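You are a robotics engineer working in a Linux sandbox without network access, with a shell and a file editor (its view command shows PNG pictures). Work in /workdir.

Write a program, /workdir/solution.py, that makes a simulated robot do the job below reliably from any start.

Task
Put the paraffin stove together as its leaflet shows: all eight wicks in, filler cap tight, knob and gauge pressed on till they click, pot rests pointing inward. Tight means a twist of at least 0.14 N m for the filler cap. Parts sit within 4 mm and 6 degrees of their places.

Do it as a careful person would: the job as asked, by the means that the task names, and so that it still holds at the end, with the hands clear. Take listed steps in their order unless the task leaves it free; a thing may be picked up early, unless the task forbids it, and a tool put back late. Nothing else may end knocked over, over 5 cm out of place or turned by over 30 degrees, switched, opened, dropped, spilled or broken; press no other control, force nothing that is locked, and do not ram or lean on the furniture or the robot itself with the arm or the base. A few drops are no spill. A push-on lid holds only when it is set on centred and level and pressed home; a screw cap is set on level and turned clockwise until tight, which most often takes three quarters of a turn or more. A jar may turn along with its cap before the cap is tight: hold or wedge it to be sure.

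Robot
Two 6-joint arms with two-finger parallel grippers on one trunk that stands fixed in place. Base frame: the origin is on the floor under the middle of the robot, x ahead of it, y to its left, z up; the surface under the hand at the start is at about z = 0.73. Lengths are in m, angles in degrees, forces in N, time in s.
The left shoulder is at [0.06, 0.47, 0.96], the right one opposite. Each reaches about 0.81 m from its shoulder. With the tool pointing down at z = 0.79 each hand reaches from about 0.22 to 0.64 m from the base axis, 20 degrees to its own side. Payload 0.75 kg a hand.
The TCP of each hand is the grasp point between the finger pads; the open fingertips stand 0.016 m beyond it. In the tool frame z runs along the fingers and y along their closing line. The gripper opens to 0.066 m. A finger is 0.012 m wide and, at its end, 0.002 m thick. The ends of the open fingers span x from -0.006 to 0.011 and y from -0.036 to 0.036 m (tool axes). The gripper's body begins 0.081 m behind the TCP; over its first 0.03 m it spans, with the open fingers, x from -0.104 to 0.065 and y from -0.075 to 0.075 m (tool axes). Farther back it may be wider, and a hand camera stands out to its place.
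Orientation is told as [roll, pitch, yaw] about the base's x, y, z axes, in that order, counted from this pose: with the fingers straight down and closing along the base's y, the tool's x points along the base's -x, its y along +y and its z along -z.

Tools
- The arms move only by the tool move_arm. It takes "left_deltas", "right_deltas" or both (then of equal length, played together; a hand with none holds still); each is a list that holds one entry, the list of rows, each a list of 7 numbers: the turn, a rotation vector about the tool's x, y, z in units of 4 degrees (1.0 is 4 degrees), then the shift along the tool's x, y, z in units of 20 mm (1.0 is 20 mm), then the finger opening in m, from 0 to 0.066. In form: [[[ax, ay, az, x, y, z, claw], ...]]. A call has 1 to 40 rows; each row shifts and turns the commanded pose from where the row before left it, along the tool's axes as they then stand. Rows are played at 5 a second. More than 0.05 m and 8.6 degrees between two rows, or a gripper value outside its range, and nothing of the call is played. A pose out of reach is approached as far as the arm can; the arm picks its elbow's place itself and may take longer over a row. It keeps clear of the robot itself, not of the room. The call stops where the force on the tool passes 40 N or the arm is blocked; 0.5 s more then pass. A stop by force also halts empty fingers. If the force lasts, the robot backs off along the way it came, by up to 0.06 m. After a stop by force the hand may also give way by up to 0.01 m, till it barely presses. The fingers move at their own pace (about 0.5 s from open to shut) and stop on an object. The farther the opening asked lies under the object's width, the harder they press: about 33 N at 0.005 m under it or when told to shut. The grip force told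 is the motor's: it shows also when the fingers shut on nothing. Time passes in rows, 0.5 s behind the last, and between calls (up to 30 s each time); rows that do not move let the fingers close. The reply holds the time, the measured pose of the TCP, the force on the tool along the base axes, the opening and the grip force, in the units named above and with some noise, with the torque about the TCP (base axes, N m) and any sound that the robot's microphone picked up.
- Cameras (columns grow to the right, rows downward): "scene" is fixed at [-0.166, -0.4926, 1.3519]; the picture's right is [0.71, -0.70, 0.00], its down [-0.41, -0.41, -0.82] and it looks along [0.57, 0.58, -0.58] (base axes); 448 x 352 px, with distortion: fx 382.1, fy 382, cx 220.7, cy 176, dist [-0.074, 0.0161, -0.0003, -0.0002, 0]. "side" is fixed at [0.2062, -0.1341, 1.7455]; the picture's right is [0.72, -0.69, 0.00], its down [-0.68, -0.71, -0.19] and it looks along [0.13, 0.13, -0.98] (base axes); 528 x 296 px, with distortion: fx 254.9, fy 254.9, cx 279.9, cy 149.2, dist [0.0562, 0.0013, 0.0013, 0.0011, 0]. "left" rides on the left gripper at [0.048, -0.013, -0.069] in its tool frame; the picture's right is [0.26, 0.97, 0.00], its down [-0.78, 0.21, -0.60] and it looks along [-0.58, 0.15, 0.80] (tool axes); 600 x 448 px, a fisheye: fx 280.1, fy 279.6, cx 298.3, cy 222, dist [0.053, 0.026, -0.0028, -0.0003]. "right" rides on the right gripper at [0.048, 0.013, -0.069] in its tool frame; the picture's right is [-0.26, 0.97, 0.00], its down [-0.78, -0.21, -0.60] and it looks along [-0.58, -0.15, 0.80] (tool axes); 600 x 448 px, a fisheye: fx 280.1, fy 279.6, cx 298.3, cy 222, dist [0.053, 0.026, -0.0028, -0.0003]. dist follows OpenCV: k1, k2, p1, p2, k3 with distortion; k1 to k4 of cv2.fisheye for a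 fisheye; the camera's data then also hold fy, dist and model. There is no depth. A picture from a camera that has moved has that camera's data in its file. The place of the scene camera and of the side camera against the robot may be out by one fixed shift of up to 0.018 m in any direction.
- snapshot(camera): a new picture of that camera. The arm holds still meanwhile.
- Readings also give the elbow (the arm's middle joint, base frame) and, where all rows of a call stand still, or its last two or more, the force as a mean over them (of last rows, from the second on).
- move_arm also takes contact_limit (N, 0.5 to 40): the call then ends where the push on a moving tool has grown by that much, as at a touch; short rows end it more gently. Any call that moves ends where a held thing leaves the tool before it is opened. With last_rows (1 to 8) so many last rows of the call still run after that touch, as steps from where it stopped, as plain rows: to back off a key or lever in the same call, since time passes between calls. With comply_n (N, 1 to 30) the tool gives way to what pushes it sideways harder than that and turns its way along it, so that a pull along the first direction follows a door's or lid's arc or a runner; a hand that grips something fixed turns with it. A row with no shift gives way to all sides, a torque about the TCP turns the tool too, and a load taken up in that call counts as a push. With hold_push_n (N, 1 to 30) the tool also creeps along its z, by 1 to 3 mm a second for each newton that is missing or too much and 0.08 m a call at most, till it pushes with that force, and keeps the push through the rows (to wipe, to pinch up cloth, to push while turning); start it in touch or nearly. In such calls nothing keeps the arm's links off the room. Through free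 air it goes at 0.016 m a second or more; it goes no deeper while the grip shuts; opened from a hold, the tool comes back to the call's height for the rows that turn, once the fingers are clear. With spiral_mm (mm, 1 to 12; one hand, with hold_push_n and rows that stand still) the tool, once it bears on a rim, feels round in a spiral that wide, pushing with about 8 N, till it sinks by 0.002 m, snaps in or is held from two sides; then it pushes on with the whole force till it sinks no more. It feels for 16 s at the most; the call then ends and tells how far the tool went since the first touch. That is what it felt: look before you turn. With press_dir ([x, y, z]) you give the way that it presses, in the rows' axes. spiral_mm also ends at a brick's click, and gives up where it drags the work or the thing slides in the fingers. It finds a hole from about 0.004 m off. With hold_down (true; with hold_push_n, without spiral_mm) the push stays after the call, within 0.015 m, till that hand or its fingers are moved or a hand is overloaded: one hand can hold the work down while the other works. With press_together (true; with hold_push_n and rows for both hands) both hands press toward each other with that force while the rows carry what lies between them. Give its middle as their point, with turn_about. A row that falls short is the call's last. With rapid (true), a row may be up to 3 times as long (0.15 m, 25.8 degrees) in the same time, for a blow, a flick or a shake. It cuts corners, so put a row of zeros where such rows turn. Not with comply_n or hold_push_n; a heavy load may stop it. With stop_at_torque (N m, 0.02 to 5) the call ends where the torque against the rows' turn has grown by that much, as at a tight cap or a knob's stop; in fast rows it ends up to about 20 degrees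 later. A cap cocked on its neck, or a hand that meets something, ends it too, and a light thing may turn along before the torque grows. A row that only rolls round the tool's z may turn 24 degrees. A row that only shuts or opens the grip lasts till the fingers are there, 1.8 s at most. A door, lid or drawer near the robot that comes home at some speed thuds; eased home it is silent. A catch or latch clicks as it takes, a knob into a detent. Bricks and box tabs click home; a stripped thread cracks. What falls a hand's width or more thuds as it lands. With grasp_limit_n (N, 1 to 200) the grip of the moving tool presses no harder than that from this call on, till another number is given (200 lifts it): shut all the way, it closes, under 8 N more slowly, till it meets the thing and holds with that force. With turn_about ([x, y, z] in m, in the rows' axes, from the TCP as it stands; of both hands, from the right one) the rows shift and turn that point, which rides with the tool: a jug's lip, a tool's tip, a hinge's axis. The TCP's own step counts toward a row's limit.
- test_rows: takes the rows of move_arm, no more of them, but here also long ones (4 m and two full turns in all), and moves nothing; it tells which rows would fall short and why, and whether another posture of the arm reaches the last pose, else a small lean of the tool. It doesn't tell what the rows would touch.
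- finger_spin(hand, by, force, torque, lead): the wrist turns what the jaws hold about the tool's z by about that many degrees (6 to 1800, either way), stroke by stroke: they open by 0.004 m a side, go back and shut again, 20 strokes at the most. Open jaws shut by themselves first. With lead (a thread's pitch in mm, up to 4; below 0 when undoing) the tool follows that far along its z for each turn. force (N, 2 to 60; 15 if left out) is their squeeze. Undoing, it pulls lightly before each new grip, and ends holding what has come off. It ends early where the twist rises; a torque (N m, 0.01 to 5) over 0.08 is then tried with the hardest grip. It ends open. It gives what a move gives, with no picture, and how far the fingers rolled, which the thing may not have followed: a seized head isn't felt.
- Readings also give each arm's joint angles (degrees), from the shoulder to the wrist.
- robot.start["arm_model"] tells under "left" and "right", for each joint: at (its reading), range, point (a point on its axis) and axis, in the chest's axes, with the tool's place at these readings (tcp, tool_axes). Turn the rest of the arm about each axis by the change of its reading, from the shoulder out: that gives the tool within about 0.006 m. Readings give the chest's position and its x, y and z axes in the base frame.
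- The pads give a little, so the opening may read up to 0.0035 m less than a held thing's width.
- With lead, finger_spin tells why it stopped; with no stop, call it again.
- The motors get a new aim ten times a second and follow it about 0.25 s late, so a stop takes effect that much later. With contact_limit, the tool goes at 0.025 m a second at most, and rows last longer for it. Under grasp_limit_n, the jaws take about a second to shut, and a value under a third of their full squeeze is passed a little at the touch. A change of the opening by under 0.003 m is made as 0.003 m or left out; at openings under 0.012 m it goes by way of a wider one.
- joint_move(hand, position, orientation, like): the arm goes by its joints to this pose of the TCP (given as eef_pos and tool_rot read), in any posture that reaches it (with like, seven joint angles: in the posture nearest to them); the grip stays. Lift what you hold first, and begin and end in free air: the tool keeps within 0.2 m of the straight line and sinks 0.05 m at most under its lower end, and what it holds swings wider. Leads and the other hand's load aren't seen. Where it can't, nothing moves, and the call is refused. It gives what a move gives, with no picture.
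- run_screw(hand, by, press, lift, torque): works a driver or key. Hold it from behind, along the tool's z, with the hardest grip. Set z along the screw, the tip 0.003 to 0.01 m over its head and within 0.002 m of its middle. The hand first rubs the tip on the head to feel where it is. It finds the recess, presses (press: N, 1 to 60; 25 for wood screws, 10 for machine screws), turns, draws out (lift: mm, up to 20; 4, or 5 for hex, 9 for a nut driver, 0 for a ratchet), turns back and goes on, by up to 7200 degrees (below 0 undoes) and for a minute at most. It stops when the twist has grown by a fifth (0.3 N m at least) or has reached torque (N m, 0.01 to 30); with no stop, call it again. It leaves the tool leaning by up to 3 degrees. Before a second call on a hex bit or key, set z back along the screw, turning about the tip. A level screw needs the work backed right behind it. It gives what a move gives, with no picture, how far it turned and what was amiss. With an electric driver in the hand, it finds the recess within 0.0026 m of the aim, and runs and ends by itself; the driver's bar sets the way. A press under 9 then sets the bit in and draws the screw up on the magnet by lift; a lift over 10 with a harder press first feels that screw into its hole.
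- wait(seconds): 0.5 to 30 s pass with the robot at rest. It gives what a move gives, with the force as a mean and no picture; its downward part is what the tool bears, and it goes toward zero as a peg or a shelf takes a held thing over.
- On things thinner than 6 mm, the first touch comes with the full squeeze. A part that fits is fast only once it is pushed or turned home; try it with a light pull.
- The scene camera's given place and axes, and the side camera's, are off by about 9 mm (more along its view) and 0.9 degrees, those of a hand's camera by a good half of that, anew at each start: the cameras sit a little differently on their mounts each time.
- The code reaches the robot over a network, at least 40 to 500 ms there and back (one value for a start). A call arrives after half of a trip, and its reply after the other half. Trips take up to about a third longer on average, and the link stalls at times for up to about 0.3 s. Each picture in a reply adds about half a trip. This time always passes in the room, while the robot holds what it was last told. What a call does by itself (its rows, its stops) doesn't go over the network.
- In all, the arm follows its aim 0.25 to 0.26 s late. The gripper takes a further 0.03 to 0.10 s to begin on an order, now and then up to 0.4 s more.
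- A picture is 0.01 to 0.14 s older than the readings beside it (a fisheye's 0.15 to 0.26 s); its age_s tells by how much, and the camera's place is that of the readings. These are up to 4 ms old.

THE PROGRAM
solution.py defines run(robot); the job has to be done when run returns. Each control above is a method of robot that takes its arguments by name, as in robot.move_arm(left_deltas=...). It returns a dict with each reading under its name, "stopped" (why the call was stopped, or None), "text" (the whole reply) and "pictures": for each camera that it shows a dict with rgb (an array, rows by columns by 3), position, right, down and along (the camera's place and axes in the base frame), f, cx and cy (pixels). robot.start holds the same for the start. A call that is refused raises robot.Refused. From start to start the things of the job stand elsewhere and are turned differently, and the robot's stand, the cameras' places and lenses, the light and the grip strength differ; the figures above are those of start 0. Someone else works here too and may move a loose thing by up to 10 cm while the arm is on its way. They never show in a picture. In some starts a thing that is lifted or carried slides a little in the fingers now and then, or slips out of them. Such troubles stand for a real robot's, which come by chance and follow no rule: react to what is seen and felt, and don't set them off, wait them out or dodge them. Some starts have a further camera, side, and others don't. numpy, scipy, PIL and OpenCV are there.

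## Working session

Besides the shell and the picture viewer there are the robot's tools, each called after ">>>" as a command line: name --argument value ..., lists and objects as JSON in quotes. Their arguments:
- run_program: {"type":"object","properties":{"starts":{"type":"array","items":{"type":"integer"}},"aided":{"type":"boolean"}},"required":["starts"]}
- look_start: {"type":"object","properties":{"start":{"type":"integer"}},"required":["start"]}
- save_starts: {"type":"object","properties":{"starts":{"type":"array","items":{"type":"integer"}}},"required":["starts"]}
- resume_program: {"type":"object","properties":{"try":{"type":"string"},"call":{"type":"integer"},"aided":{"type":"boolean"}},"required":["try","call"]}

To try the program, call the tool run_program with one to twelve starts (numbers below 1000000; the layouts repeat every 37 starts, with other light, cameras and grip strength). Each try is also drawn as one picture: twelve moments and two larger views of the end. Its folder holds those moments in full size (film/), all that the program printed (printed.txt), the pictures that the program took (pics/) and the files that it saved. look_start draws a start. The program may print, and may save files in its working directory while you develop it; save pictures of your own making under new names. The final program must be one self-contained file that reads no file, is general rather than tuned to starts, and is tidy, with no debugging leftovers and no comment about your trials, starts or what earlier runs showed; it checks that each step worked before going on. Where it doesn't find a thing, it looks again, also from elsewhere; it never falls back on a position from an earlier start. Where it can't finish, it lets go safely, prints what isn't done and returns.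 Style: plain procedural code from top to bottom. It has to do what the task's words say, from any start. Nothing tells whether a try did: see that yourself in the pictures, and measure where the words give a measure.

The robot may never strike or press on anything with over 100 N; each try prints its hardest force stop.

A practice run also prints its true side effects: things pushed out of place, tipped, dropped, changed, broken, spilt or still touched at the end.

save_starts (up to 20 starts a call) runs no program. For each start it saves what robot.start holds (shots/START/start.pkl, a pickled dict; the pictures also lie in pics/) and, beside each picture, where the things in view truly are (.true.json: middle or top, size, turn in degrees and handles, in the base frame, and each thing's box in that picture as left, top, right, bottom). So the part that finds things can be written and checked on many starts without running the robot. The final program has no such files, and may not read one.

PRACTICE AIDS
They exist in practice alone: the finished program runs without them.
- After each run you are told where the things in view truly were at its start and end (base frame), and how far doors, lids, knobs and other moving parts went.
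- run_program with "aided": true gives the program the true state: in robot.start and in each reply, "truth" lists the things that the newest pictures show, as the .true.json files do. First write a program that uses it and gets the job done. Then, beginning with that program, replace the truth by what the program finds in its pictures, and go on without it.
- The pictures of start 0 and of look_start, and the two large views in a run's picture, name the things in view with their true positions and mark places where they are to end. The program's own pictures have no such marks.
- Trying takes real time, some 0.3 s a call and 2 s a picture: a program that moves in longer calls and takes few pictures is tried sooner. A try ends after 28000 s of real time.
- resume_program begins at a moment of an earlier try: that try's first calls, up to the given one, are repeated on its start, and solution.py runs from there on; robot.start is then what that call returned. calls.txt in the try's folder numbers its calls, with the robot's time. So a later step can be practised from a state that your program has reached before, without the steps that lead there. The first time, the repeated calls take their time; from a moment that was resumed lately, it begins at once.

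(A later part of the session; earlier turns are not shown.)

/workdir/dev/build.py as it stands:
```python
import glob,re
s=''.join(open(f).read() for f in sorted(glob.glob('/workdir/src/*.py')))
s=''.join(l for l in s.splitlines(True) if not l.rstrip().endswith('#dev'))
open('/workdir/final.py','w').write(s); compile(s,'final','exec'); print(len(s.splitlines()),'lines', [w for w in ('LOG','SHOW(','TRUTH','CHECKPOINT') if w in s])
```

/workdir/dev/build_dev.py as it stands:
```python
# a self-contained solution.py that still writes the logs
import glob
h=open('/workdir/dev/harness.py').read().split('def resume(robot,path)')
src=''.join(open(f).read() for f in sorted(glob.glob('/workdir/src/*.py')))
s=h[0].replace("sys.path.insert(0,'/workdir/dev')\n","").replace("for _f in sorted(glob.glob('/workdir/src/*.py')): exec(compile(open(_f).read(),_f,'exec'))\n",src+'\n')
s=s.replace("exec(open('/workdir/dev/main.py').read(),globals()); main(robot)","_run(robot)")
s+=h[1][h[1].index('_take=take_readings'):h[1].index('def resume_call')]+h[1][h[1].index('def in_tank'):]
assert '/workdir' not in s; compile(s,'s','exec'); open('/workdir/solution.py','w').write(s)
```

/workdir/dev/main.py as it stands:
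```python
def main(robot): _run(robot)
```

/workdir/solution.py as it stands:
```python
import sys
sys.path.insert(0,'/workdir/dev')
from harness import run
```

```bash
cd /workdir && cat src/70_carry.py
```

```text
# ---------------------------------------------------------------- measuring parts and the tank

def hides(part, view, points):
    """Which points a part hides from a view, with a little to spare."""
    back = inverse(view.tool @ arms[view.hand].held if part.held else part.pose)
    points, eye = apply(back, points), apply(back, view.camera[:3, 3])
    if part.kind == "pot rest":
        return through_box(points, eye, *POST + [[-0.002], [0.002]]) | through_box(points, eye, *BAR + [[-0.002], [0.002]])
    shape = SHAPES[part.kind]
    return behind(points, eye, shape.radius + 0.001, -0.002, shape.height + 0.001, (shape.radius - 0.004) * shape.hollow)


def in_sight(outline_from, frame, *own):
    """The outline of a thing at about this pose without what other parts and the burner hide."""
    def visible_from(eye, view):
        outline = outline_from(eye, view)
        points = apply(frame, outline[:, :3])
        hidden = behind(apply(inverse(world.tank), points), apply(inverse(world.tank), view.camera[:3, 3]), 0.063, 0.085, 0.09)
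        for part in world.parts:
            if not any(part is other for other in own) and (not part.held or arms[view.hand].load is part):
                hidden |= hides(part, view, points)
        return outline[~hidden]

    return visible_from


def outline_for(part, frame, sunk=0.0):
    def outline_from(eye, view):
        outline = (rest_outline(sunk) if part.kind == "pot rest" else round_outline(part.kind, lying(frame)))(eye, view)
        return outline[outline[:, 2] >= sunk - 1e-6]

    return in_sight(outline_from, frame, part)


def stove_outline(eye, view):
    """The edges of the tank and of the larger parts that are on it, in the tank's frame."""
    edges = [in_sight(tank_outline, world.tank)(eye, view)]
    for part in world.parts:
        if part.fitted and part.kind not in RACKS:
            place = apply(inverse(world.tank), part.pose[:3, 3])
            outline = outline_for(part, world.tank @ pose(place=place), 0.01 * SHAPES[part.kind].hollow)(eye - place, view)
            edges.append(outline + np.pad(place, (0, 9)))
    return np.concatenate(edges)


def upright(frame):
    return pose(turn("z", heading(frame[:, 0])), at_height(frame[:, 3], TABLE))


def occupants(hole):
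    """The parts that stand in a hole or were just lifted out of it, whichever way they face."""
    return [part for part in world.parts if part.hole and part.kind == hole.kind and length((part.hole.pose - hole.pose)[:3, 3]) < 0.01]


def move_along(holes, change):
    """Notes that these holes have moved, with what stands in them."""
    for hole in holes:
        hole.pose = change @ hole.pose
        for part in world.parts:
            if part.hole is hole and not part.held:
                part.pose = change @ part.pose


def move_tank(frame):
    move_along(world.seats, frame @ inverse(world.tank))
    world.tank = frame


def move_rack(kind, frame):
    move_along([hole for hole in world.holes if hole.kind == kind], frame @ inverse(world.racks[kind]))
    world.racks[kind] = frame


def check_tank(views, pivot=(0, 0, 0)):
    """Refines the tank's pose from views; tells whether it was seen about where it should be, or turned about a pivot."""
    spread = [0.01, 0.01, 1.5, 0.003, 0.003, 0.0003]
    fit = fit_outline(views, stove_outline, world.tank, spread)
    if fit.share < 0.65:
        steps = np.arange(-0.012, 0.0121, 0.002)
        start = best_of(views, stove_outline, [shifted(pivoted(world.tank, turn("z", yaw), pivot), x, y)
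                                               for yaw, x, y in grid(np.arange(-12, 13, 2), steps, steps)])
        other = fit_outline(views, stove_outline, start, spread)
        fit = other if other.count > 1.15 * fit.count + 5 else fit
    LOG("   tank %.2f/%d" % (fit.share, fit.count), to_vector(inverse(world.tank) @ fit.pose)[2:] * [1, 1e3, 1e3, 1e3])  #dev
    SHOW(views[-1], fit.pose, stove_outline, "tank")  #dev
    if fit.share < 0.5 or fit.count < (12 if fit.share > 0.75 else 25):
        return False
    move_tank(upright(fit.pose))
    return True


def fit_part(part, hole, views, guess, spread, pivot, starts):
    """The best fit of a part's outline, in a hole or in none, from several first poses; None where it is not seen."""
    outline_from = outline_for(part, guess, hole.depth + 0.002 if hole and height_of(part.kind) > 0.03 else 0.0)
    tag = "load" if part.held else "seat" if hole and hole.on_tank else "part"  #dev
    firsts = [(best_of(views, outline_from, starts), (4, 3, 2, 2)), (guess, (6, 4, 3, 2, 2)), (guess, (14, 10, 8, 6, 4, 3, 2, 2))]
    fit = max((fit_outline(views, outline_from, guess, spread, reaches, start, pivot, True) for start, reaches in firsts),
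              key=lambda fit: fit.count * fit.share - 200 * length(apply(fit.pose - guess, pivot)))
    LOG("   %s %s %.2f/%d" % (tag, part.kind, fit.share, fit.count), to_vector(inverse(guess) @ fit.pose) * [1, 1, 1, 1e3, 1e3, 1e3], TRUTH(part.kind, fit.pose))  #dev
    SHOW(views[-1], fit.pose, outline_from, tag)  #dev
    least_share, least_count = (0.42, 50) if part.kind == "pot rest" else (0.5, 8)
    return fit if fit.share > least_share and fit.count > least_count else None


def fit_standing(part, hole, views, guess):
    """The fit of a part that stands or lies at about this pose; None where it is not seen."""
    tilt = 1.5 if hole else 0.01
    spread = [tilt, tilt, 4 if part.kind == "pot rest" else 0.01, 0.003, 0.003, 0.0002 if hole else 0.0004]
    steps = np.arange(-0.012, 0.0121, 0.001)
    starts = [shifted(guess, x, y) for x, y in grid(steps, steps)]
    if part.fallen and not hole and len(views) > 2:
        spread = [5, 5, 5 if part.kind == "pot rest" else 0.01, 0.005, 0.005, 0.005]
        starts += [shifted(pivoted(guess, turn("x", a) @ turn("y", b), (0, 0, height_of(part.kind))), x, y, 0.001 * np.hypot(a, b))
                   for a, b, x, y in grid(*[range(-12, 13, 4)] * 2, *[steps[::3]] * 2)]
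    return fit_part(part, hole, views, guess, spread, (0, 0, hole.depth if hole else 0), starts) if views else None


def check_part(part, views):
    """Refines a standing part's pose from views; tells whether it was seen about where it should be."""
    hole = part.hole
    if views and hole and hole.on_tank:
        check_tank(views)
        return check_seat(part, views) is not None
    fit = fit_standing(part, hole, views, part.pose)
    if fit and hole:
        taken = [other for other in world.holes if other.kind == part.kind and occupants(other)]
        move_along(taken, shifted(np.eye(4), *apply(fit.pose - part.pose, [0, 0, hole.depth])[:2]))
    if fit:
        part.pose = fit.pose
    return fit is not None


def check_seat(part, views):
    """Measures a part that is in a seat; tells whether it sits right, and None where it is not seen."""
    seat = part.hole
    guess = at_rest(seat, seat.pose if part.kind == "pot rest" else spun_like(part.kind, seat.pose, part.pose))
    spread = [2, 2, 4 if part.kind == "pot rest" else 0.01, seat.play, seat.play, 0.004]
    starts = [shifted(guess, z=high) for high in np.arange(0, seat.depth + 0.003, 0.001)]
    fit = fit_part(part, seat, views, guess, spread, (0, 0, seat.depth), starts)
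    miss = fit and to_vector(inverse(guess) @ fit.pose)
    if not fit or miss[5] < -0.004 or (part.kind == "pot rest" and length(miss[3:5]) > 0.006):
        return None
    part.pose = fit.pose
    return length(miss[:2]) < 4 and abs(miss[2]) < 5 and length(miss[3:5]) < 0.0035 and miss[5] < 0.003


def top_of(kind, frame):
    return apply(frame, [0, 0, height_of(kind) - 0.01])


def views_round(hand, part):
    """Pictures of a part from several sides."""
    views = []
    for way in ((-60, 70, 15), (0, 0, 0), (60, -70, 15)):
        tool = viewing_pose(hand, top_of(part.kind, part.pose), 0.19, *way)
        if tool is not None and clearance(hand, joints_for(hand, tool), OPEN, solids()) > 0.01:
            travel(hand, tool, OPEN)
            views.append(snap(hand))
    return views


def inspect(hand, part):
    """Looks at a part in its seat from several sides; tells whether it sits right, and None where it is not seen."""
    views = views_round(hand, part)
    return check_seat(part, views) if views and check_tank(views) else None


def watching_pose(hand):
    """The pose from which a hand's camera tells best where the foot of the other hand's pot rest is."""
    holder, heights = OTHER[hand], np.linspace(0, BAR[1, 2], 16)
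    post = apply(tool_now(holder) @ arms[holder].held, grid([0], [0], heights))
    screens, obstacles = (np.concatenate([solids(), arm_solids(holder, spare)]) for spare in (0, 0.035))
    options = []
    for way in grid([0.18, 0.24, 0.31, 0.4], [0], range(-60, 61, 20), [15, 30, 45]):
        tool = viewing_pose(hand, post[8], *way)
        if tool is not None and clearance(hand, joints_for(hand, tool), OPEN, obstacles) > 0.015:
            rays = (tool @ arms[hand].mount)[:3, 3] - post
            samples = post[:, None] + np.arange(0.025, 0.18, 0.006)[:, None] * unit(rays)[:, None]
            seen = heights[gaps(np.pad(samples, [(0, 0), (0, 0), (0, 1)]), screens).min(axis=(1, 2)) > 0.003]
            terms = np.c_[np.ones(len(seen)), seen]
            doubt = np.sqrt(np.linalg.inv(terms.T @ terms + np.diag([1e-3, 1e-5]))[0, 0]) * length(rays[8])
            options.append((doubt / abs(unit(rays[8]) @ tool_now(holder)[:3, 1]), tool))
    if not options:
        raise Trouble("the %s hand gets no view of the pot rest" % hand)
    LOG("   watch", len(options), "%.2f" % min(o[0] for o in options))  #dev
    return min(options, key=lambda each: each[0])[1]


def watch(hand):
    """A picture of the other hand's load, with that hand blotted out."""
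    view, holder = snap(hand), arms[OTHER[hand]]
    hidden = under_fingers(view, tool_now(OTHER[hand]), holder.width).astype(np.float32)
    spheres = arm_spheres(OTHER[hand], holder.joints, holder.width, False)
    for *place, radius in spheres[spheres[:, 3] > 0]:
        size = view.focal[0] * radius / length(place - view.camera[:3, 3])
        cv2.circle(hidden, pixels_of(view, np.array(place)).round().astype(int).tolist(), int(size), 1, -1)
    view.free *= 1 - cv2.dilate(hidden, np.ones((7, 7)))
    return view


def check_load(hand, views, watched):
    """Refines how the load sits in the fingers; tells whether it was seen.

    It goes by what stays the same in the hand's own views, and by those of the other hand.
    """
    arm = arms[hand]
    view = refresh(Record(**{**vars(views[-1]), "rgb": np.median([view.rgb for view in views], axis=0).astype(np.uint8)}))
    pinch, guess = apply(inverse(arm.held), PINCH), view.tool @ arm.held
    drops, spread = np.arange(-0.003, 0.0121, 0.001), [3, 3, 2, 0.0005, 0.0005, 0.0015]
    if arm.load.kind == "wick":
        drops, spread[5] = [0], 0.0002
    if arm.load.kind == "pot rest":
        closing = np.abs(arm.held[1, :3]) > 0.7
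        drops, spread = np.arange(-0.004, 0.021, 0.001), np.r_[np.where(closing, 3, 0.03), np.where(closing, 0.00005, 0.0015)]
    starts = [shifted(pivoted(view.tool, turn("y", angle), PINCH) @ arm.held, z=-drop) for angle, drop in grid(np.arange(-24, 25, 0.5), drops)]
    fit = fit_part(arm.load, None, [view] + watched, guess, spread, pinch, starts)
    if fit:
        arm.held = inverse(view.tool) @ fit.pose
    return fit is not None


# ---------------------------------------------------------------- picking up and setting down

# Where to try for a hole, in steps of a lattice; a load is less sure across the fingers' closing line than along it.
PECKS = np.array(sorted(((x + y / 2, 0.87 * y) for x, y in grid(range(-6, 7), range(-3, 4))), key=lambda spot: np.hypot(0.6 * spot[0], spot[1])))


def on_table(frame):
    return Record(pose=frame, depth=0.0, rise=0.01, tilt=0, play=0.005, on_tank=False, misses=0)


def station_of(part):
    station = Record(**{**vars(part.hole), "pose": part.pose}) if part.hole else on_table(part.pose)
    station.rise += 0.035 * (lying(part.pose) or (part.kind == "pot rest" and not part.hole))
    return station


def spun_like(kind, frame, other):
    """A part's pose turned about its own axis to face like another pose; a pot rest turns by quarters."""
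    angle = heading((inverse(frame) @ other)[:, 0])
    return frame @ pose(turn("z", angle - wrap(angle, 90) * (kind == "pot rest")))


def close_in(hand, tool, last):
    """Brings the open fingers to a pose; they are lined up before the last stretch."""
    slide(hand, backed(tool, last + 0.015), backed(tool, last), step=0.008)
    settle(hand, backed(tool, last), [PINCH], 0.002)
    slide(hand, tool, step=0.008, free=False)


def gripping(hand):
    """Whether the fingers stand as far apart as the hold on their load asks."""
    arm = arms[hand]
    return max(arm.hold.width - 0.005, 0.0006) < arm.width < arm.hold.width + 0.003


def as_held(hand):
    return Record(tool=inverse(arms[hand].held), opening=arms[hand].hold.opening)


def stance_at(hand, kind, hold, station, rows):
    """How to turn a part at a station for a hold, with room to spare if that can be had."""
    for margin in (True, False):
        stance = best_stance(hand, kind, hold, station, rows, margin)[1]
        if stance is not None:
            return stance
    raise Trouble("the %s hand does not get at the %s's place" % (hand, kind))


def pick(part, hand, hold):
    arm = arms[hand]
    views = views_round(hand, part) if part.kind == "pot rest" or part.fallen else []
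    if views and not check_part(part, views):
        raise Trouble("the %s is not where it was" % part.kind)
    stance = stance_at(hand, part.kind, hold, station_of(part), solids(part))
    travel(hand, backed(stance @ hold.tool, 0.045), hold.opening)
    if not check_part(part, views + [snap(hand)]):
        raise Trouble("the %s is not where it was" % part.kind)
    part.pose = spun_like(part.kind, part.pose, stance)
    tool = part.pose @ hold.tool
    close_in(hand, tool, 0.02)
    miss = to_vector(inverse(tool_now(hand)) @ tool)
    LOG("   at grasp", miss * [1, 1, 1, 1e3, 1e3, 1e3])  #dev
    if length(miss[3:]) > 0.008:
        raise Trouble("the fingers did not get to the %s" % part.kind)
    arm.hold, arm.held = hold, from_vector(miss * [0, 1, 0, 1, 0, 1]) @ inverse(hold.tool)
    set_grip(hand, 0)
    LOG("   width %.4f" % arm.width)  #dev
    if not gripping(hand):
        raise Trouble("the fingers missed the %s" % part.kind)
    part.held, part.fitted, arm.load = True, False, part
    slide(hand, shifted(tool_now(hand), z=station_of(part).rise + 0.015), step=0.01)
    LOG("   lifted, width %.4f" % arm.width)  #dev


def line_up(hand, station, stance):
    """Looks at the load over a station, a slender one against several backgrounds; returns the tool's pose at the seat."""
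    arm = arms[hand]
    above, views = shifted(stance @ inverse(arm.held), z=station.rise + 0.01), []
    asides = [shifted(above, *0.015 * turn("z", bearing)[:2, 0], 0.008) for bearing in (0, 180, 90, 270, 45, 225, 135, 315)]
    asides = [tool for tool in asides if arm.load.kind in RACKS and joints_for(hand, tool) is not None
              and clearance(hand, joints_for(hand, tool), arm.width, solids(), True) > 0.005]
    for tool in asides[:2] + [above]:
        slide(hand, tool)
        views.append(snap(hand))
    watched = [watch(OTHER[hand])] if arm.load.kind == "pot rest" and station.depth else []
    if not (check_load(hand, views if len(views) > 2 else views[-1:], watched) or gripping(hand)):
        raise Trouble("the %s is not in the hand" % arm.load.kind)
    seen = not station.on_tank or check_tank(views + watched) or (watched and check_tank(watched))
    if not seen and arm.load.kind not in ("outer sleeve", "heat shield"):
        travel(hand, backed(above, 0.07))
        if not check_tank([snap(hand)]):
            raise Trouble("the tank is not where it was")
        travel(hand, above, last=0.015)
    return spun_like(arm.load.kind, station.pose, stance) @ inverse(arm.held)


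def lower(hand, tool, station):
    """Lowers the load in small steps along the upright through a pose till it is there or bears on something.

    No joint turns back meanwhile, so that their friction stays the same. Returns how high the load stays.
    """
    arm = arms[hand]
    foot, mouth = arm.held[:3, 3], station.depth
    slide(hand, shifted(tool, z=mouth + 0.012), shifted(tool, z=mouth + 0.006), step=0.005, free=False)
    miss, forces, firm = apply(tool_now(hand) - tool, foot), [arm.force[2]], 7 if arm.load.kind == "pot rest" else 4.5
    for step in range(50):
        high, deep = miss[2], miss[2] < mouth - 0.008 or not mouth
        askew = step < 10 and high > mouth + 0.001 and length(miss[:2]) > 0.5 * station.play
        drop = min(0.004, high) if deep else 0.0005 if askew else 0.0015
        weights = 1 / np.array([0.001 if deep else 0.0003] * 2 + [0.001, 0.6, 0.6, 2])
        moves = joint_moves(hand, foot)
        way = np.sign(np.linalg.solve(moves, [0, 0, -1, 0, 0, 0]))
        wanted = np.r_[-miss[:2], -drop, to_vector(tool @ inverse(tool_now(hand)))[:3]]
        creep(hand, way * nnls(weights[:, None] * moves * way, weights * wanted)[0])
        miss = apply(tool_now(hand) - tool, foot)
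        LOG("      step", miss * 1000, arm.force)  #dev
        if miss[2] < 0.001 or (high - miss[2] < drop / 2 and arm.force[2] > np.median(forces[:6]) + firm):
            break
        forces.append(arm.force[2])
    LOG("   lowered in %d" % step, miss * 1000, "mouth %.1f" % (mouth * 1000), arm.force)  #dev
    return miss[2]


def find_way_in(hand, station, stance):
    """Tries for the hole where it is seen and then round about; tells whether the load went in."""
    arm = arms[hand]
    enough = min(station.depth / 2, 0.012) + 0.008 * (arm.load.kind == "pot rest")
    for tries in (3, 11, 23):
        tool, touches = line_up(hand, station, stance), []
        for peck in PECKS[:tries] @ turn("z", heading(tool[:, 1]) - 90)[:2, :2].T:
            touches.append(lower(hand, shifted(tool, *1.6 * station.play * peck), station) - station.depth)
            if not station.depth or touches[-1] < -enough:
                return True
            slide(hand, shifted(tool_now(hand), z=0.005 - min(touches[-1], 0)), free=False)
            if touches[-1] < -0.008:
                break
        arm.held = arm.held @ pose(place=(0, 0, -np.clip(np.median(touches), -0.003, 0.008)))
        slide(hand, shifted(tool_now(hand), z=station.rise - station.depth + 0.01))
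    return False


def press_on(hand, clicks):
    """Presses the load ever harder until one more click is heard."""
    for force in (8, 14, 20, 25, 30, 34, 37, 37):
        if world.clicks > clicks or press(hand, force)["stopped"]:
            break
        LOG("   press", force, arms[hand].force, in_tank(hand))  #dev
    for force in (5, 0):
        press(hand, force)


def let_go(hand, station):
    arm = arms[hand]
    part = arm.load
    set_grip(hand, arm.hold.opening)
    part.pose = at_rest(station, spun_like(part.kind, station.pose, tool_now(hand) @ arm.held))
    part.hole, part.held, part.fallen, arm.load = station if station.depth else None, False, lying(part.pose), None
    slide(hand, backed(tool_now(hand), 0.045), step=0.01)


def put(hand, station):
    """Sets the load into a station; tells whether it is seen, or heard, to sit right there."""
    arm = arms[hand]
    part, clicks = arm.load, world.clicks
    snaps = station.on_tank and part.kind in ("gauge", "knob")
    stance = stance_at(hand, part.kind, as_held(hand), station, solids())
    travel(hand, shifted(stance @ inverse(arm.held), z=station.rise + 0.015), last=0.015)
    if part.kind == "pot rest" and station.depth:
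        travel(OTHER[hand], watching_pose(OTHER[hand]), OPEN)
    if not find_way_in(hand, station, stance):
        station.misses += 1
        raise Trouble("the %s does not go in" % part.kind)
    if snaps:
        press_on(hand, clicks)
    let_go(hand, station)
    views = views_round(hand, part) if part.kind == "pot rest" else [snap(hand)]
    if not station.on_tank:
        return check_part(part, views)
    check_tank(views)
    seated = check_seat(part, views)
    if snaps:
        return world.clicks > clicks
    if not seated:
        seated = inspect(hand, part)
    if seated is None:
        raise Trouble("the %s is not seen in its seat" % part.kind)
    return seated


def hop(part, way):
    """Takes a part over the first stretch of its way; tells whether it sits right there."""
    LOG("hop", part.kind, way.hand, "cost %.1f" % way.cost, apply(way.hold.tool, PINCH), "lean %.0f" % np.degrees(np.arccos(-way.hold.tool[2, 2])), "from", part.pose[:2, 3], "to", way.station.pose[:2, 3], "goal", way.goal.pose[:2, 3])  #dev
    part.mishaps.append((way.hand, way.number, station_of(part).on_tank))
    world.wanted = part
    pick(part, way.hand, way.hold)
    part.mishaps[-1] = way.hand, way.number, way.station.on_tank
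    right = put(way.hand, way.station)
    if right:
        part.mishaps.pop()
    return right
```

```bash
cd /workdir && cat src/80_tank.py src/90_job.py
```

```text
# ---------------------------------------------------------------- bringing the tank within reach of both hands

def tank_gaps(centres, spheres):
    """How far these spheres would be from the tank's side with its middle at each of these places."""
    body = [solid(pose(world.tank[:3, :3]), -1, 2, 0.045, (0.057, 0.057))]
    return gaps(spheres - np.pad(centres[..., None, :], [(0, 0)] * centres.ndim + [(0, 2)]), body)[..., 0]


def awkwardness(centres):
    """What it costs in reach to work with the tank's middle at these places."""
    left, right = (length(centres - SHOULDER[hand][:2]) for hand in HANDS)
    neck = np.minimum(*(length(centres + world.tank[:2, :3] @ NECK - SHOULDER[hand][:2]) for hand in HANDS))
    beyond = np.maximum([left - 0.54, right - 0.58], 0)
    return (0.3 * beyond + np.array([[16], [8]]) * beyond ** 2).sum(axis=0) + 10 * np.maximum(neck - 0.565, 0)


def along(corners):
    """Places along paths that are given by their corners."""
    shares = np.linspace(0, 1, 9)[1:, None]
    return np.concatenate([corners[:, k, None] + shares * (corners[:, k + 1, None] - corners[:, k, None]) for k in (0, 1)], axis=1)


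def loose_parts():
    return [part for part in world.parts if part.hole is None]


def in_the_way(places):
    """Which of the loose parts the tank would come too near on a path through these places."""
    feet = np.array([[*part.pose[:3, 3], radius_of(part.kind)] for part in loose_parts()]).reshape(-1, 4)
    return tank_gaps(places, feet).min(axis=-2) < np.minimum(tank_gaps(world.tank[:2, 3], feet) - 0.001, 0.018)


def plan_haul():
    """The corners of the best way for the tank: perhaps a leg to the side, then one toward the robot."""
    start, yaw = world.tank[:2, 3], heading(world.tank[:, 0])
    side, near = (np.array([turn("z", bearing + wrap(yaw - bearing, 90) + off)[:2, 0] for off in offs])
                  for bearing, offs in ((90, (-20, 0, 20)), (180, range(-24, 25, 4))))
    side = [way for way in np.concatenate([side, -side]) if plan_pull(0.04 * way, *loose_parts()).cost < np.inf]
    firsts = [[0, 0]] + [way * distance for way in side for distance in (0.04, 0.07, 0.1, 0.13)]
    seconds = np.concatenate([[[0, 0]]] + [near * distance for distance in np.arange(0.03, 0.26, 0.01)])
    legs = np.array([[[0, 0], first, second] for first in firsts for second in seconds])
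    corners = start + np.cumsum(legs, axis=1)
    costs = awkwardness(corners[:, 2]) + (0.05 * length(legs) + [0, 0.05, 0.01] * (length(legs) > 0)).sum(axis=1)
    costs[(corners[:, 2, 0] < min(world.low[0] + 0.09, start[0])) | (corners[:, :, 1].max(axis=1) > world.high[1] - 0.1)] = np.inf
    border = np.concatenate([np.linspace(a, b, 9) for a, b in (([-1, -1], [-1, 1]), ([-1, 1], [1, 1]), ([1, 1], [1, -1]), ([1, -1], [-1, -1]))])
    fixed = with_radius(np.concatenate([apply(pose(turn("z", np.degrees(rack[2])), [*rack[:2], TABLE]), with_radius(border * rack[3:5]))
                                        for rack in rack_solids()[:2]]))
    wanted = np.minimum(tank_gaps(start, fixed) - 0.003, 0.014)
    best = (costs[0], corners[0])
    for batch in np.array_split(np.argsort(costs), 40):
        if costs[batch[0]] < best[0]:
            places = along(corners[batch])
            total = costs[batch] + 0.015 * in_the_way(places).sum(axis=1)
            total[(tank_gaps(places, fixed) < wanted).any(axis=(1, 2))] = np.inf
            best = min(best, (total.min(), corners[batch[total.argmin()]]), key=lambda each: each[0])
    return best[1]


def free_spots(part, tank_places):
    """Places on the table for a part, clear of all else, with how much room each has."""
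    radius = radius_of(part.kind)
    spots = world.spots[(world.spots[:, :2] > world.low + radius).all(axis=1) & (world.spots[:, 0] < world.back - radius - 0.05)]
    room, spots = spots[:, 2] - radius, spots[:, [0, 1, 2, 2]] * [1, 1, 0, 0] + [0, 0, TABLE + 0.01, radius]
    rows = solids(part)
    rows[:, 6:8] = 1.0, TABLE
    room = np.min([room, gaps(spots, rows).min(axis=1), tank_gaps(tank_places, spots).min(axis=0) - 0.01], axis=0)
    return spots[room > 0.01, :2], room[room > 0.01]


def cheapest_apart(spots, costs, count):
    """Stations on the table at the cheapest of these spots that lie well apart."""
    chosen = []
    for spot in spots[np.argsort(costs)]:
        if len(chosen) < count and all(length(spot - other) > 0.035 for other in chosen):
            chosen.append(spot)
    return [on_table(pose(place=(*spot, TABLE))) for spot in chosen]


def park(part, tank_places):
    """Sets a part aside, out of the tank's way."""
    spots, room = free_spots(part, tank_places)
    reach = np.minimum(length(spots - SHOULDER["left"][:2]), length(spots - SHOULDER["right"][:2]) + 0.06)
    costs = 2 * np.maximum(reach - 0.5, 0) + 0.2 * length(spots - part.pose[:2, 3]) + 6 * np.maximum(0.05 - room, 0)
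    for station in cheapest_apart(spots, costs, 40):
        way = plan_ways(part, [station])[0]
        if way.cost < np.inf:
            return hop(part, way)
    raise Trouble("there is no room to set the %s aside" % part.kind)


def plan_pull(shift, *left_out):
    """The hand and the hold on one of the tank's sockets to slide it by a shift, as if these parts were not there."""
    best = Record(cost=np.inf)
    for socket in SOCKETS:
        ahead = unit(world.tank[:2, :3] @ socket) @ unit(shift)
        for hand, (bearing, lean) in [(hand, way) for hand in HANDS for way in grid([0, 180, 135, -135, 45, -45], range(0, 66, 8))]:
            hold = hold_at(socket - [0, 0, 0.028], heading(socket) + bearing, lean, 0.018, 3.0 * (ahead < 0) + 6.0 * (bearing % 90 > 0))
            cost = hold.cost if abs(ahead) > 0.8 else np.inf
            for share, back in ((0, 0), (0, 0.06), (1, 0), (1, 0.06)):
                if cost < best.cost:
                    tank = shifted(world.tank, *share * shift)
                    joints = joints_for(hand, backed(tank @ hold.tool, back))
                    cost += strain(joints) / 3
                    if cost < best.cost and clearance(hand, joints, hold.opening, solids(*left_out, tank=tank)) < 0.002:
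                        cost = np.inf
            if cost < best.cost:
                best = Record(cost=cost, hand=hand, hold=hold)
    return best


def pull_tank(shift):
    """Slides the tank a little way by one of its sockets, taking some of its weight."""
    plan = plan_pull(shift)
    if plan.cost == np.inf:
        raise Trouble("no hand can get hold of the tank")
    hand, hold = plan.hand, plan.hold
    LOG("pull", hand, world.tank[:2, 3], shift, hold.point, "lean %.0f" % np.degrees(np.arccos(-hold.tool[2, 2])))  #dev
    travel(hand, backed(world.tank @ hold.tool, 0.06), hold.opening)
    if not check_tank([snap(hand)]):
        raise Trouble("the tank is not where it was")
    tool = world.tank @ hold.tool
    close_in(hand, tool, 0.037)
    set_grip(hand, 0)
    held = inverse(tool_now(hand)) @ world.tank
    slide(hand, shifted(tool, *shift + 0.008 * unit(shift), 0.005), step=0.006, free=False)
    LOG("   pulled", (tool_now(hand) - tool)[:3, 3] * 1000, arms[hand].force, arms[hand].width)  #dev
    slide(hand, tool_now(hand), free=False)
    move_tank(upright(tool_now(hand) @ held))
    set_grip(hand, hold.opening + 0.006)
    slide(hand, backed(tool_now(hand), 0.06), step=0.01)
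    if not check_tank([snap(hand)], at_height(hold.point, 0)):
        raise Trouble("the tank is not where it was slid to")


def bring_tank():
    """Does the next thing toward having the tank within good reach; tells whether it is there."""
    corners = plan_haul()
    LOG("haul", corners.ravel())  #dev
    shifts = [shift for shift in np.diff(corners, axis=0) if length(shift) > 0]
    if not shifts:
        return True
    places = along(corners[None])[0]
    hindering = [part for part, hinders in zip(loose_parts(), in_the_way(places)) if hinders]
    if hindering:
        park(max(hindering, key=lambda part: radius_of(part.kind)), places)
    else:
        pull_tank(shifts[0] / np.ceil(length(shifts[0]) / 0.085))
    return False


# ---------------------------------------------------------------- the job

def lay_out_seats():
    """The stations on the tank, in the leaflet's order."""
    def seat(kind, place, height, mouth, clear, play=0.0007, yaw=0.0, tilt=0.0):
        frame = world.tank @ pose(turn("z", yaw), at_height(place, height))
        return Record(kind=kind, pose=frame, depth=mouth - height, rise=clear - height, play=play, tilt=tilt, on_tank=True, misses=0)

    middle = (0, 0)
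    world.seats = ([seat("cap", NECK, 0.0645, NECK[2], NECK[2]), seat("gauge", GAUGE_SPINDLE, DECK, 0.068, 0.068),
                    seat("knob", KNOB_SPINDLE, DECK, 0.068, 0.068)]
                   + [seat("wick", tube, DECK, tube[2], 0.118) for tube in TUBES]
                   + [seat("inner sleeve", middle, PLATE, 0.1, 0.118, 0.002), seat("outer sleeve", middle, PLATE, 0.1, 0.167, 0.002),
                      seat("heat shield", middle, PLATE, RIM, 0.167, 0.002),
                      seat("flame spreader", middle, 0.157, 0.1663, 0.181, 0.002)]
                   + [seat("pot rest", socket, DECK, socket[2], socket[2] + 0.015, 0.001, heading(-socket), 0.8) for socket in SOCKETS])


def plan_screwing():
    """The hand and the bearing of its fingers, midway through a stroke, for turning the filler cap."""
    def cost(hand, bearing):
        return sum(strain(joints_for(hand, on_cap(bearing + swing, 0.07))) for swing in (-35, 0, 35))

    options = [(cost(hand, heading(NECK) + flip) + flip / 180, hand, heading(NECK) + flip) for hand in HANDS for flip in (0, 180)]
    if min(options)[0] == np.inf:
        raise Trouble("no hand reaches the filler cap upright")
    return min(options)[1:]


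def on_cap(bearing, height):
    return world.tank @ hold_at(at_height(NECK, height), bearing, 0, 0).tool


def twist(hand, bearing, height, swings, **options):
    reply = slide(hand, *[on_cap(bearing + swing, height) for swing in swings], free=False, **options)
    LOG("   twist %.0f w %.4f" % (swing_of(hand, bearing), arms[hand].width), reply[hand + "_ft_torque"], SOUND(reply)[:30])  #dev
    return reply


def swing_of(hand, bearing):
    return heading((inverse(on_cap(bearing, 0)) @ tool_now(hand))[:, 0]) * -1


def screw_cap(part):
    """Turns the cap in short strokes, for the burner's rim leaves no room for long ones; tells whether it got tight."""
    hand, bearing = plan_screwing()
    height, torque, torques = 0.076, 0.0, [0.0]
    travel(hand, backed(on_cap(bearing + 35, height), 0.045), 0.044)
    if not check_tank([snap(hand)]):
        raise Trouble("the tank is not where it was")
    close_in(hand, on_cap(bearing + 35, height + 0.001), 0.02)
    for _ in range(24):
        set_grip(hand, 0)
        if not 0.028 < arms[hand].width < 0.035:
            raise Trouble("the fingers missed the cap")
        reply = twist(hand, bearing, height, range(30, -36, -5), stop_at_torque=0.3)
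        if reply["stopped"]:
            set_grip(hand, 0.041)
            twist(hand, bearing, height, [20])
            set_grip(hand, 0)
            for swing in range(15, -26, -4):
                torque = twist(hand, bearing, height, [swing])[hand + "_ft_torque"][2] - np.median(torques)
                if torque > 0.33:
                    break
        else:
            torques.append(reply[hand + "_ft_torque"][2])
        set_grip(hand, 0.041)
        if torque > 0.2:
            break
        height = max(height - 0.0008, 0.068)
        twist(hand, bearing, height + 0.001, [0, 35])
    anchor(hand)
    twist(hand, bearing, height, [0])
    slide(hand, backed(on_cap(bearing, height), 0.06), step=0.01)
    part.hole.pose = world.tank @ pose(place=at_height(NECK, 0.057))
    views = [snap(hand)]
    check_tank(views)
    return (check_seat(part, views) or inspect(hand, part)) and torque > 0.2


def free_for(part, holes):
    """The holes that can take a part; a pot rest's bar needs room in the rack, too."""
    holes = [hole for hole in holes if hole.kind == part.kind and all(other is part for other in occupants(hole))]
    return [hole for hole in holes if hole.on_tank or part.kind != "pot rest"
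            or gaps(with_radius(apply(hole.pose, SPINE[8:]), 0.012), solids(part)).min() > 0]


def lying_spots(part, flat=True):
    """Free places to lay a fallen part again, flat or as it leans and turned any way; a pot rest may go on the empty wick rack."""
    skin, rows = corners_of(part.kind), solids(part)
    side = pose(turn("x", np.copysign(90, part.pose[2, 1])) if flat else part.pose[:3, :3]) @ pose(place=-skin.mean(axis=0))
    side = shifted(side, z=-apply(side, skin)[:, 2].min())
    spots = world.spots[world.spots[:, 2] > 0.09][::5] * [1, 1, 0] + [0, 0, TABLE]
    spots = sorted(spots, key=lambda spot: length(spot - part.pose[:3, 3]))[:200]
    spots += [apply(world.racks["wick"], [0, 0, 0.026])] * 24 * (flat and part.kind == "pot rest")
    frames = [pose(turn("z", 105 * k), spot) @ side for k, spot in enumerate(spots)]
    return [on_table(frame) for frame in frames for points in [apply(frame, skin)]
            if (points[:, :2] > world.low).all() and gaps(with_radius(points + [0, 0, 0.009], 0.008), rows).min() > 0]


def relay_spots(part):
    """Free places on the table to change the hand or the hold: some that both hands reach, and some near the part."""
    flat = lying_spots(part) if lying(part.pose) else []
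    if part.kind in RACKS:
        return flat
    spots, room = free_spots(part, world.tank[None, :2, 3])
    reaches, cramped = [length(spots - SHOULDER[hand][:2]) for hand in HANDS], 3 * np.maximum(0.04 - room, 0)
    return (flat[:60] + cheapest_apart(spots, np.max(reaches, axis=0) + cramped, 10)
            + cheapest_apart(spots, length(spots - part.pose[:2, 3]) + 0.7 * np.min(reaches, axis=0) + cramped, 12))


def next_way(part):
    """The way for a part to the free seat of its kind that is hardest to get to."""
    seats = free_for(part, world.seats)
    ways = plan_ways(part, seats)
    if max(way.cost for way in ways) > 11:
        ways = plan_ways(part, seats + free_for(part, world.holes) + relay_spots(part))[:len(seats)]
    if not any(way.goal is part.goal for way in ways):
        part.goal = max(ways, key=lambda way: (way.cost < np.inf, way.cost)).goal
    return next(way for way in ways if way.goal is part.goal)


def choose_top(part):
    """A sleeve is alike at both ends: of one that lies, takes that end for the top by which it is handier to stand it up."""
    first, cost = part.pose, next_way(part).cost
    part.pose = pivoted(first, turn("x", 180), [0, 0, height_of(part.kind) / 2])
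    if next_way(part).cost > cost:
        part.pose = first


def make_room(part):
    """Sets aside a loose part that keeps the hands from another one."""
    for other in sorted(loose_parts(), key=lambda other: length(other.pose[:3, 3] - part.pose[:3, 3])):
        if other is not part:
            other.held = True
            helps = next_way(part).cost < np.inf
            other.held = False
            if helps:
                return park(other, np.array([world.tank[:2, 3], part.pose[:2, 3]]))
    raise Trouble("no hand can take the %s to its place" % part.kind)


def drag(part):
    """Takes a fallen pot rest wherever a hand gets at it and lays it down at a handier place."""
    def cost(hand, hold, station, margin):
        return best_stance(hand, part.kind, hold, station, rows, margin)[0]

    rows, stations = solids(part), lying_spots(part) + lying_spots(part, False)
    ways = [Record(cost=cost(hand, hold, station_of(part), False) + hold.cost + 3 * part.mishaps.count((hand, -number, False)),
                   hand=hand, hold=hold, number=-number) for hand in HANDS for number, hold in enumerate(rough_holds(part), 1)]
    for way in sorted([way for way in ways if way.cost < np.inf], key=lambda way: way.cost)[:12]:
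        costs = [cost(way.hand, way.hold, station, True) + 10 * length(apply(station.pose, SPINE[11])[:2] - SHOULDER[way.hand][:2])
                 + 3 * (1 - abs(station.pose[2, 1])) + 3 * (length(apply(station.pose - part.pose, SPINE)).max() < 0.05) for station in stations]
        if min(costs, default=np.inf) < np.inf:
            way.goal = way.station = stations[np.argmin(costs)]
            if not hop(part, way):
                raise Trouble("the pot rest does not lie as it was laid")
            return
    raise Trouble("no hand gets at the fallen pot rest")


def mount(parts):
    """Does the next thing toward having one more of these parts fast in its seat, a fallen one last; tells whether it is."""
    part = min([part for part in parts if not part.fitted] or parts,
               key=lambda part: (part is not world.wanted) - 2 * (not lying(part.pose)) + length(part.pose[:3, 3] - SHOULDER["right"]))
    if part.kind == "cap" and part.fitted:
        part.fitted = screw_cap(part)
        return part.fitted
    if not part.fitted:
        if lying(part.pose) and part.kind not in RACKS:
            choose_top(part)
        way = next_way(part)
        if way.cost == np.inf and lying(part.pose) and part.kind == "pot rest":
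            drag(part)
        elif way.cost == np.inf:
            make_room(part)
        else:
            part.fitted = hop(part, way) and way.station is way.goal
    return part.fitted and part.kind != "cap"


def resting_place(hand):
    """The handiest free station for a hand's load as it is held; a slender part needs a hole to stay upright."""
    part = arms[hand].load
    stations = [on_table(part.pose if lying(part.pose) else upright(part.pose))] * (part.hole is None) + relay_spots(part)
    if part.kind in RACKS:
        stations += free_for(part, world.holes + world.seats)
    return min(stations, key=lambda station: best_stance(hand, part.kind, as_held(hand), station, solids(), False)[0]
               + 3 * station.on_tank + 20 * station.misses + 35 * (part.kind in RACKS and not station.depth))


def clear_hand(hand):
    """After a mishap: puts back what a hand still holds and takes the hand out of the way."""
    arm = arms[hand]
    anchor(hand)
    part = arm.load
    if part and gripping(hand):
        slide(hand, shifted(tool_now(hand), z=0.02), free=False)
        put(hand, resting_place(hand))
    elif part:
        part.held, part.fallen, arm.load = False, True, None
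    if tool_now(hand)[2, 3] < 0.97:
        set_grip(hand, max(arm.grip, arm.width + 0.009))
        slide(hand, backed(tool_now(hand), 0.03), free=False)
    go_home(hand)


def find_tank(views):
    if not check_tank(seeing(views, apply(world.tank, [0, 0, RIM]), 6)):
        match, frame = spot_tank(views, *WORKSPACE, heading(world.tank[:, 0]) + np.arange(-45, 46, 3))
        LOG("again: tank %.2f" % match, to_vector(inverse(world.tank) @ frame)[2:5] * [1, 1e3, 1e3])  #dev
        if match < 0.2:
            raise Trouble("the tank is not in sight")
        move_tank(frame)
        check_tank(seeing(views, apply(frame, [0, 0, RIM]), 6))


def find_racks(views):
    """Looks for a rack where none of the parts in it shows at its place any more."""
    for kind, rack in world.racks.items():
        parts = [part for part in world.parts if part.kind == kind and part.hole and not part.hole.on_tank and not part.fallen]
        if parts and 2 * sum(check_part(part, seeing(views, top_of(kind, part.pose))) for part in parts) < len(parts):
            swing, holes = 30 * (len(parts) > 1), np.array([part.hole.place for part in parts])
            match, frame = spot_rack(kind, views, rack[:3, 3], 0.12, heading(rack[:, 0]) + np.arange(-swing, swing + 1, 3), holes)
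            LOG("again: %s %.2f" % (kind, match), to_vector(inverse(rack) @ frame)[2:5] * [1, 1e3, 1e3])  #dev
            if match > 0.35:
                move_rack(kind, frame)


def find_slender(part, views):
    """Looks for a wick or pot rest where it was, in the free holes, and for a pot rest also lying about."""
    holes = free_for(part, world.holes + world.seats)
    guesses = [(part.hole, part.pose)] + [(hole, at_rest(hole, hole.pose)) for hole in holes if hole is not part.hole]
    if part.kind == "pot rest":
        part.fallen = True
        guesses += [(None, frame) for frame in [part.pose] + spot_fallen(part, views)]
    fits = [fit_standing(part, hole, seeing(views, top_of(part.kind, frame), 5), frame) for hole, frame in guesses]
    if any(fits):
        part.pose = max(filter(None, fits), key=lambda fit: fit.share).pose
        near = [hole for hole in holes if length(apply(part.pose - hole.pose, [0, 0, hole.depth])[:2]) < 0.007 and not lying(part.pose)]
        part.hole = max(near, key=lambda hole: hole.pose[:3, 0] @ part.pose[:3, 0], default=None)
        LOG("again:", part.kind, part.pose[:3, 3], part.pose[:3, 2], part.hole is not None)  #dev


def fit_best(part, views, guesses, least):
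    """Puts a loose part at the best fit near these poses; tells whether one was good enough."""
    fits = [fit_standing(part, None, seeing(views, top_of(part.kind, frame), 5), frame) for frame in guesses if frame is not None]
    fits = [fit for fit in fits if fit and fit.share > least]
    if fits:
        part.pose = max(fits, key=lambda fit: fit.share).pose
        LOG("again:", part.kind, part.pose[:3, 3], part.pose[:3, 2], [round(fit.share, 2) for fit in fits])  #dev
    return bool(fits)


def find_round(part, views):
    """Looks for a round part where it was and then all over; for the wanted one also farther off, and for a sleeve on its side."""
    if part.hole and check_part(part, seeing(views, top_of(part.kind, part.pose))):
        return
    part.hole, wanted = None, part is world.wanted
    for area in [(part.pose[:3, 3], 0.13), WORKSPACE] + [TABLE_TOP] * wanted:
        views = views + (look_aside() if area is TABLE_TOP else [])
        if fit_best(part, views, [spot_round(part.kind, views, *area)], 0.5):
            return
        if wanted and SHAPES[part.kind].hollow:
            part.fallen = True
            if fit_best(part, views, spot_tipped(part.kind, views, *area), 0.58):
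                return
    LOG("again:", part.kind, None)  #dev


def find_again(views):
    """Notes anew where the tank, the racks and the parts that are not yet fitted stand."""
    find_tank(views)
    find_racks(views)
    for part in world.parts:
        if part is world.wanted and part.kind in RACKS and not part.fitted:
            find_slender(part, views)
            if lying(part.pose):
                find_slender(part, views + views_round("right" if part.pose[1, 3] < 0 else "left", part))
        if not part.fitted and part.kind not in RACKS:
            find_round(part, views)


def persist(step, *arguments):
    """Repeats a step until it tells that it is done; after a mishap the hands are cleared and all is looked for again."""
    mishaps, upset = 0, False
    for _ in range(30):
        try:
            if upset:
                for hand in HANDS:
                    clear_hand(hand)
                find_again(look_round([0, 90, -90, 45][(mishaps - 1) % 4]))
            upset = False
            for hand in HANDS:
                anchor(hand)
            if step(*arguments):
                return
        except (Trouble, world.robot.Refused) as trouble:
            LOG("TROUBLE", trouble)  #dev
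            CHECKPOINT("trouble")  #dev
            mishaps, upset = mishaps + 1, True
            if mishaps > 7:
                raise
    raise Trouble("a step keeps failing")


def survey():
    """Calibrates the arms and finds all the parts, looking again from elsewhere where that fails."""
    for roll in (0, 90, -90):
        try:
            views = calibrate(roll)
            try:
                return find_parts(views)
            except Trouble as trouble:
                LOG("TROUBLE", trouble)  #dev
                return find_parts(look_round(roll or 45))
        except Trouble as trouble:
            LOG("TROUBLE", trouble)  #dev
            last = trouble
    raise last


def assemble():
    survey()
    lay_out_seats()
    CHECKPOINT("surveyed")  #dev
    persist(bring_tank)
    for seat in world.seats:
        CHECKPOINT(seat.kind)  #dev
        persist(mount, [part for part in world.parts if part.kind == seat.kind])


def run(robot):
    set_up_arms(robot)
    try:
        assemble()
    except (Trouble, robot.Refused) as trouble:
        print("Gave up: %s." % trouble)
    for hand in HANDS * 3:
        try:
            clear_hand(hand)
        except (Trouble, robot.Refused) as trouble:
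            print("While clearing the hands: %s." % trouble)
    undone = [part.kind for part in world.parts if not part.fitted] if world.parts else ["all parts"]
    print("Not fitted: %s." % ", ".join(undone) if undone else "The stove is put together.")
```

```bash
cd /workdir && python3 dev/build_dev.py && python3 dev/build.py && grep -c "" solution.py
```

```text
2209 lines []
2300
```

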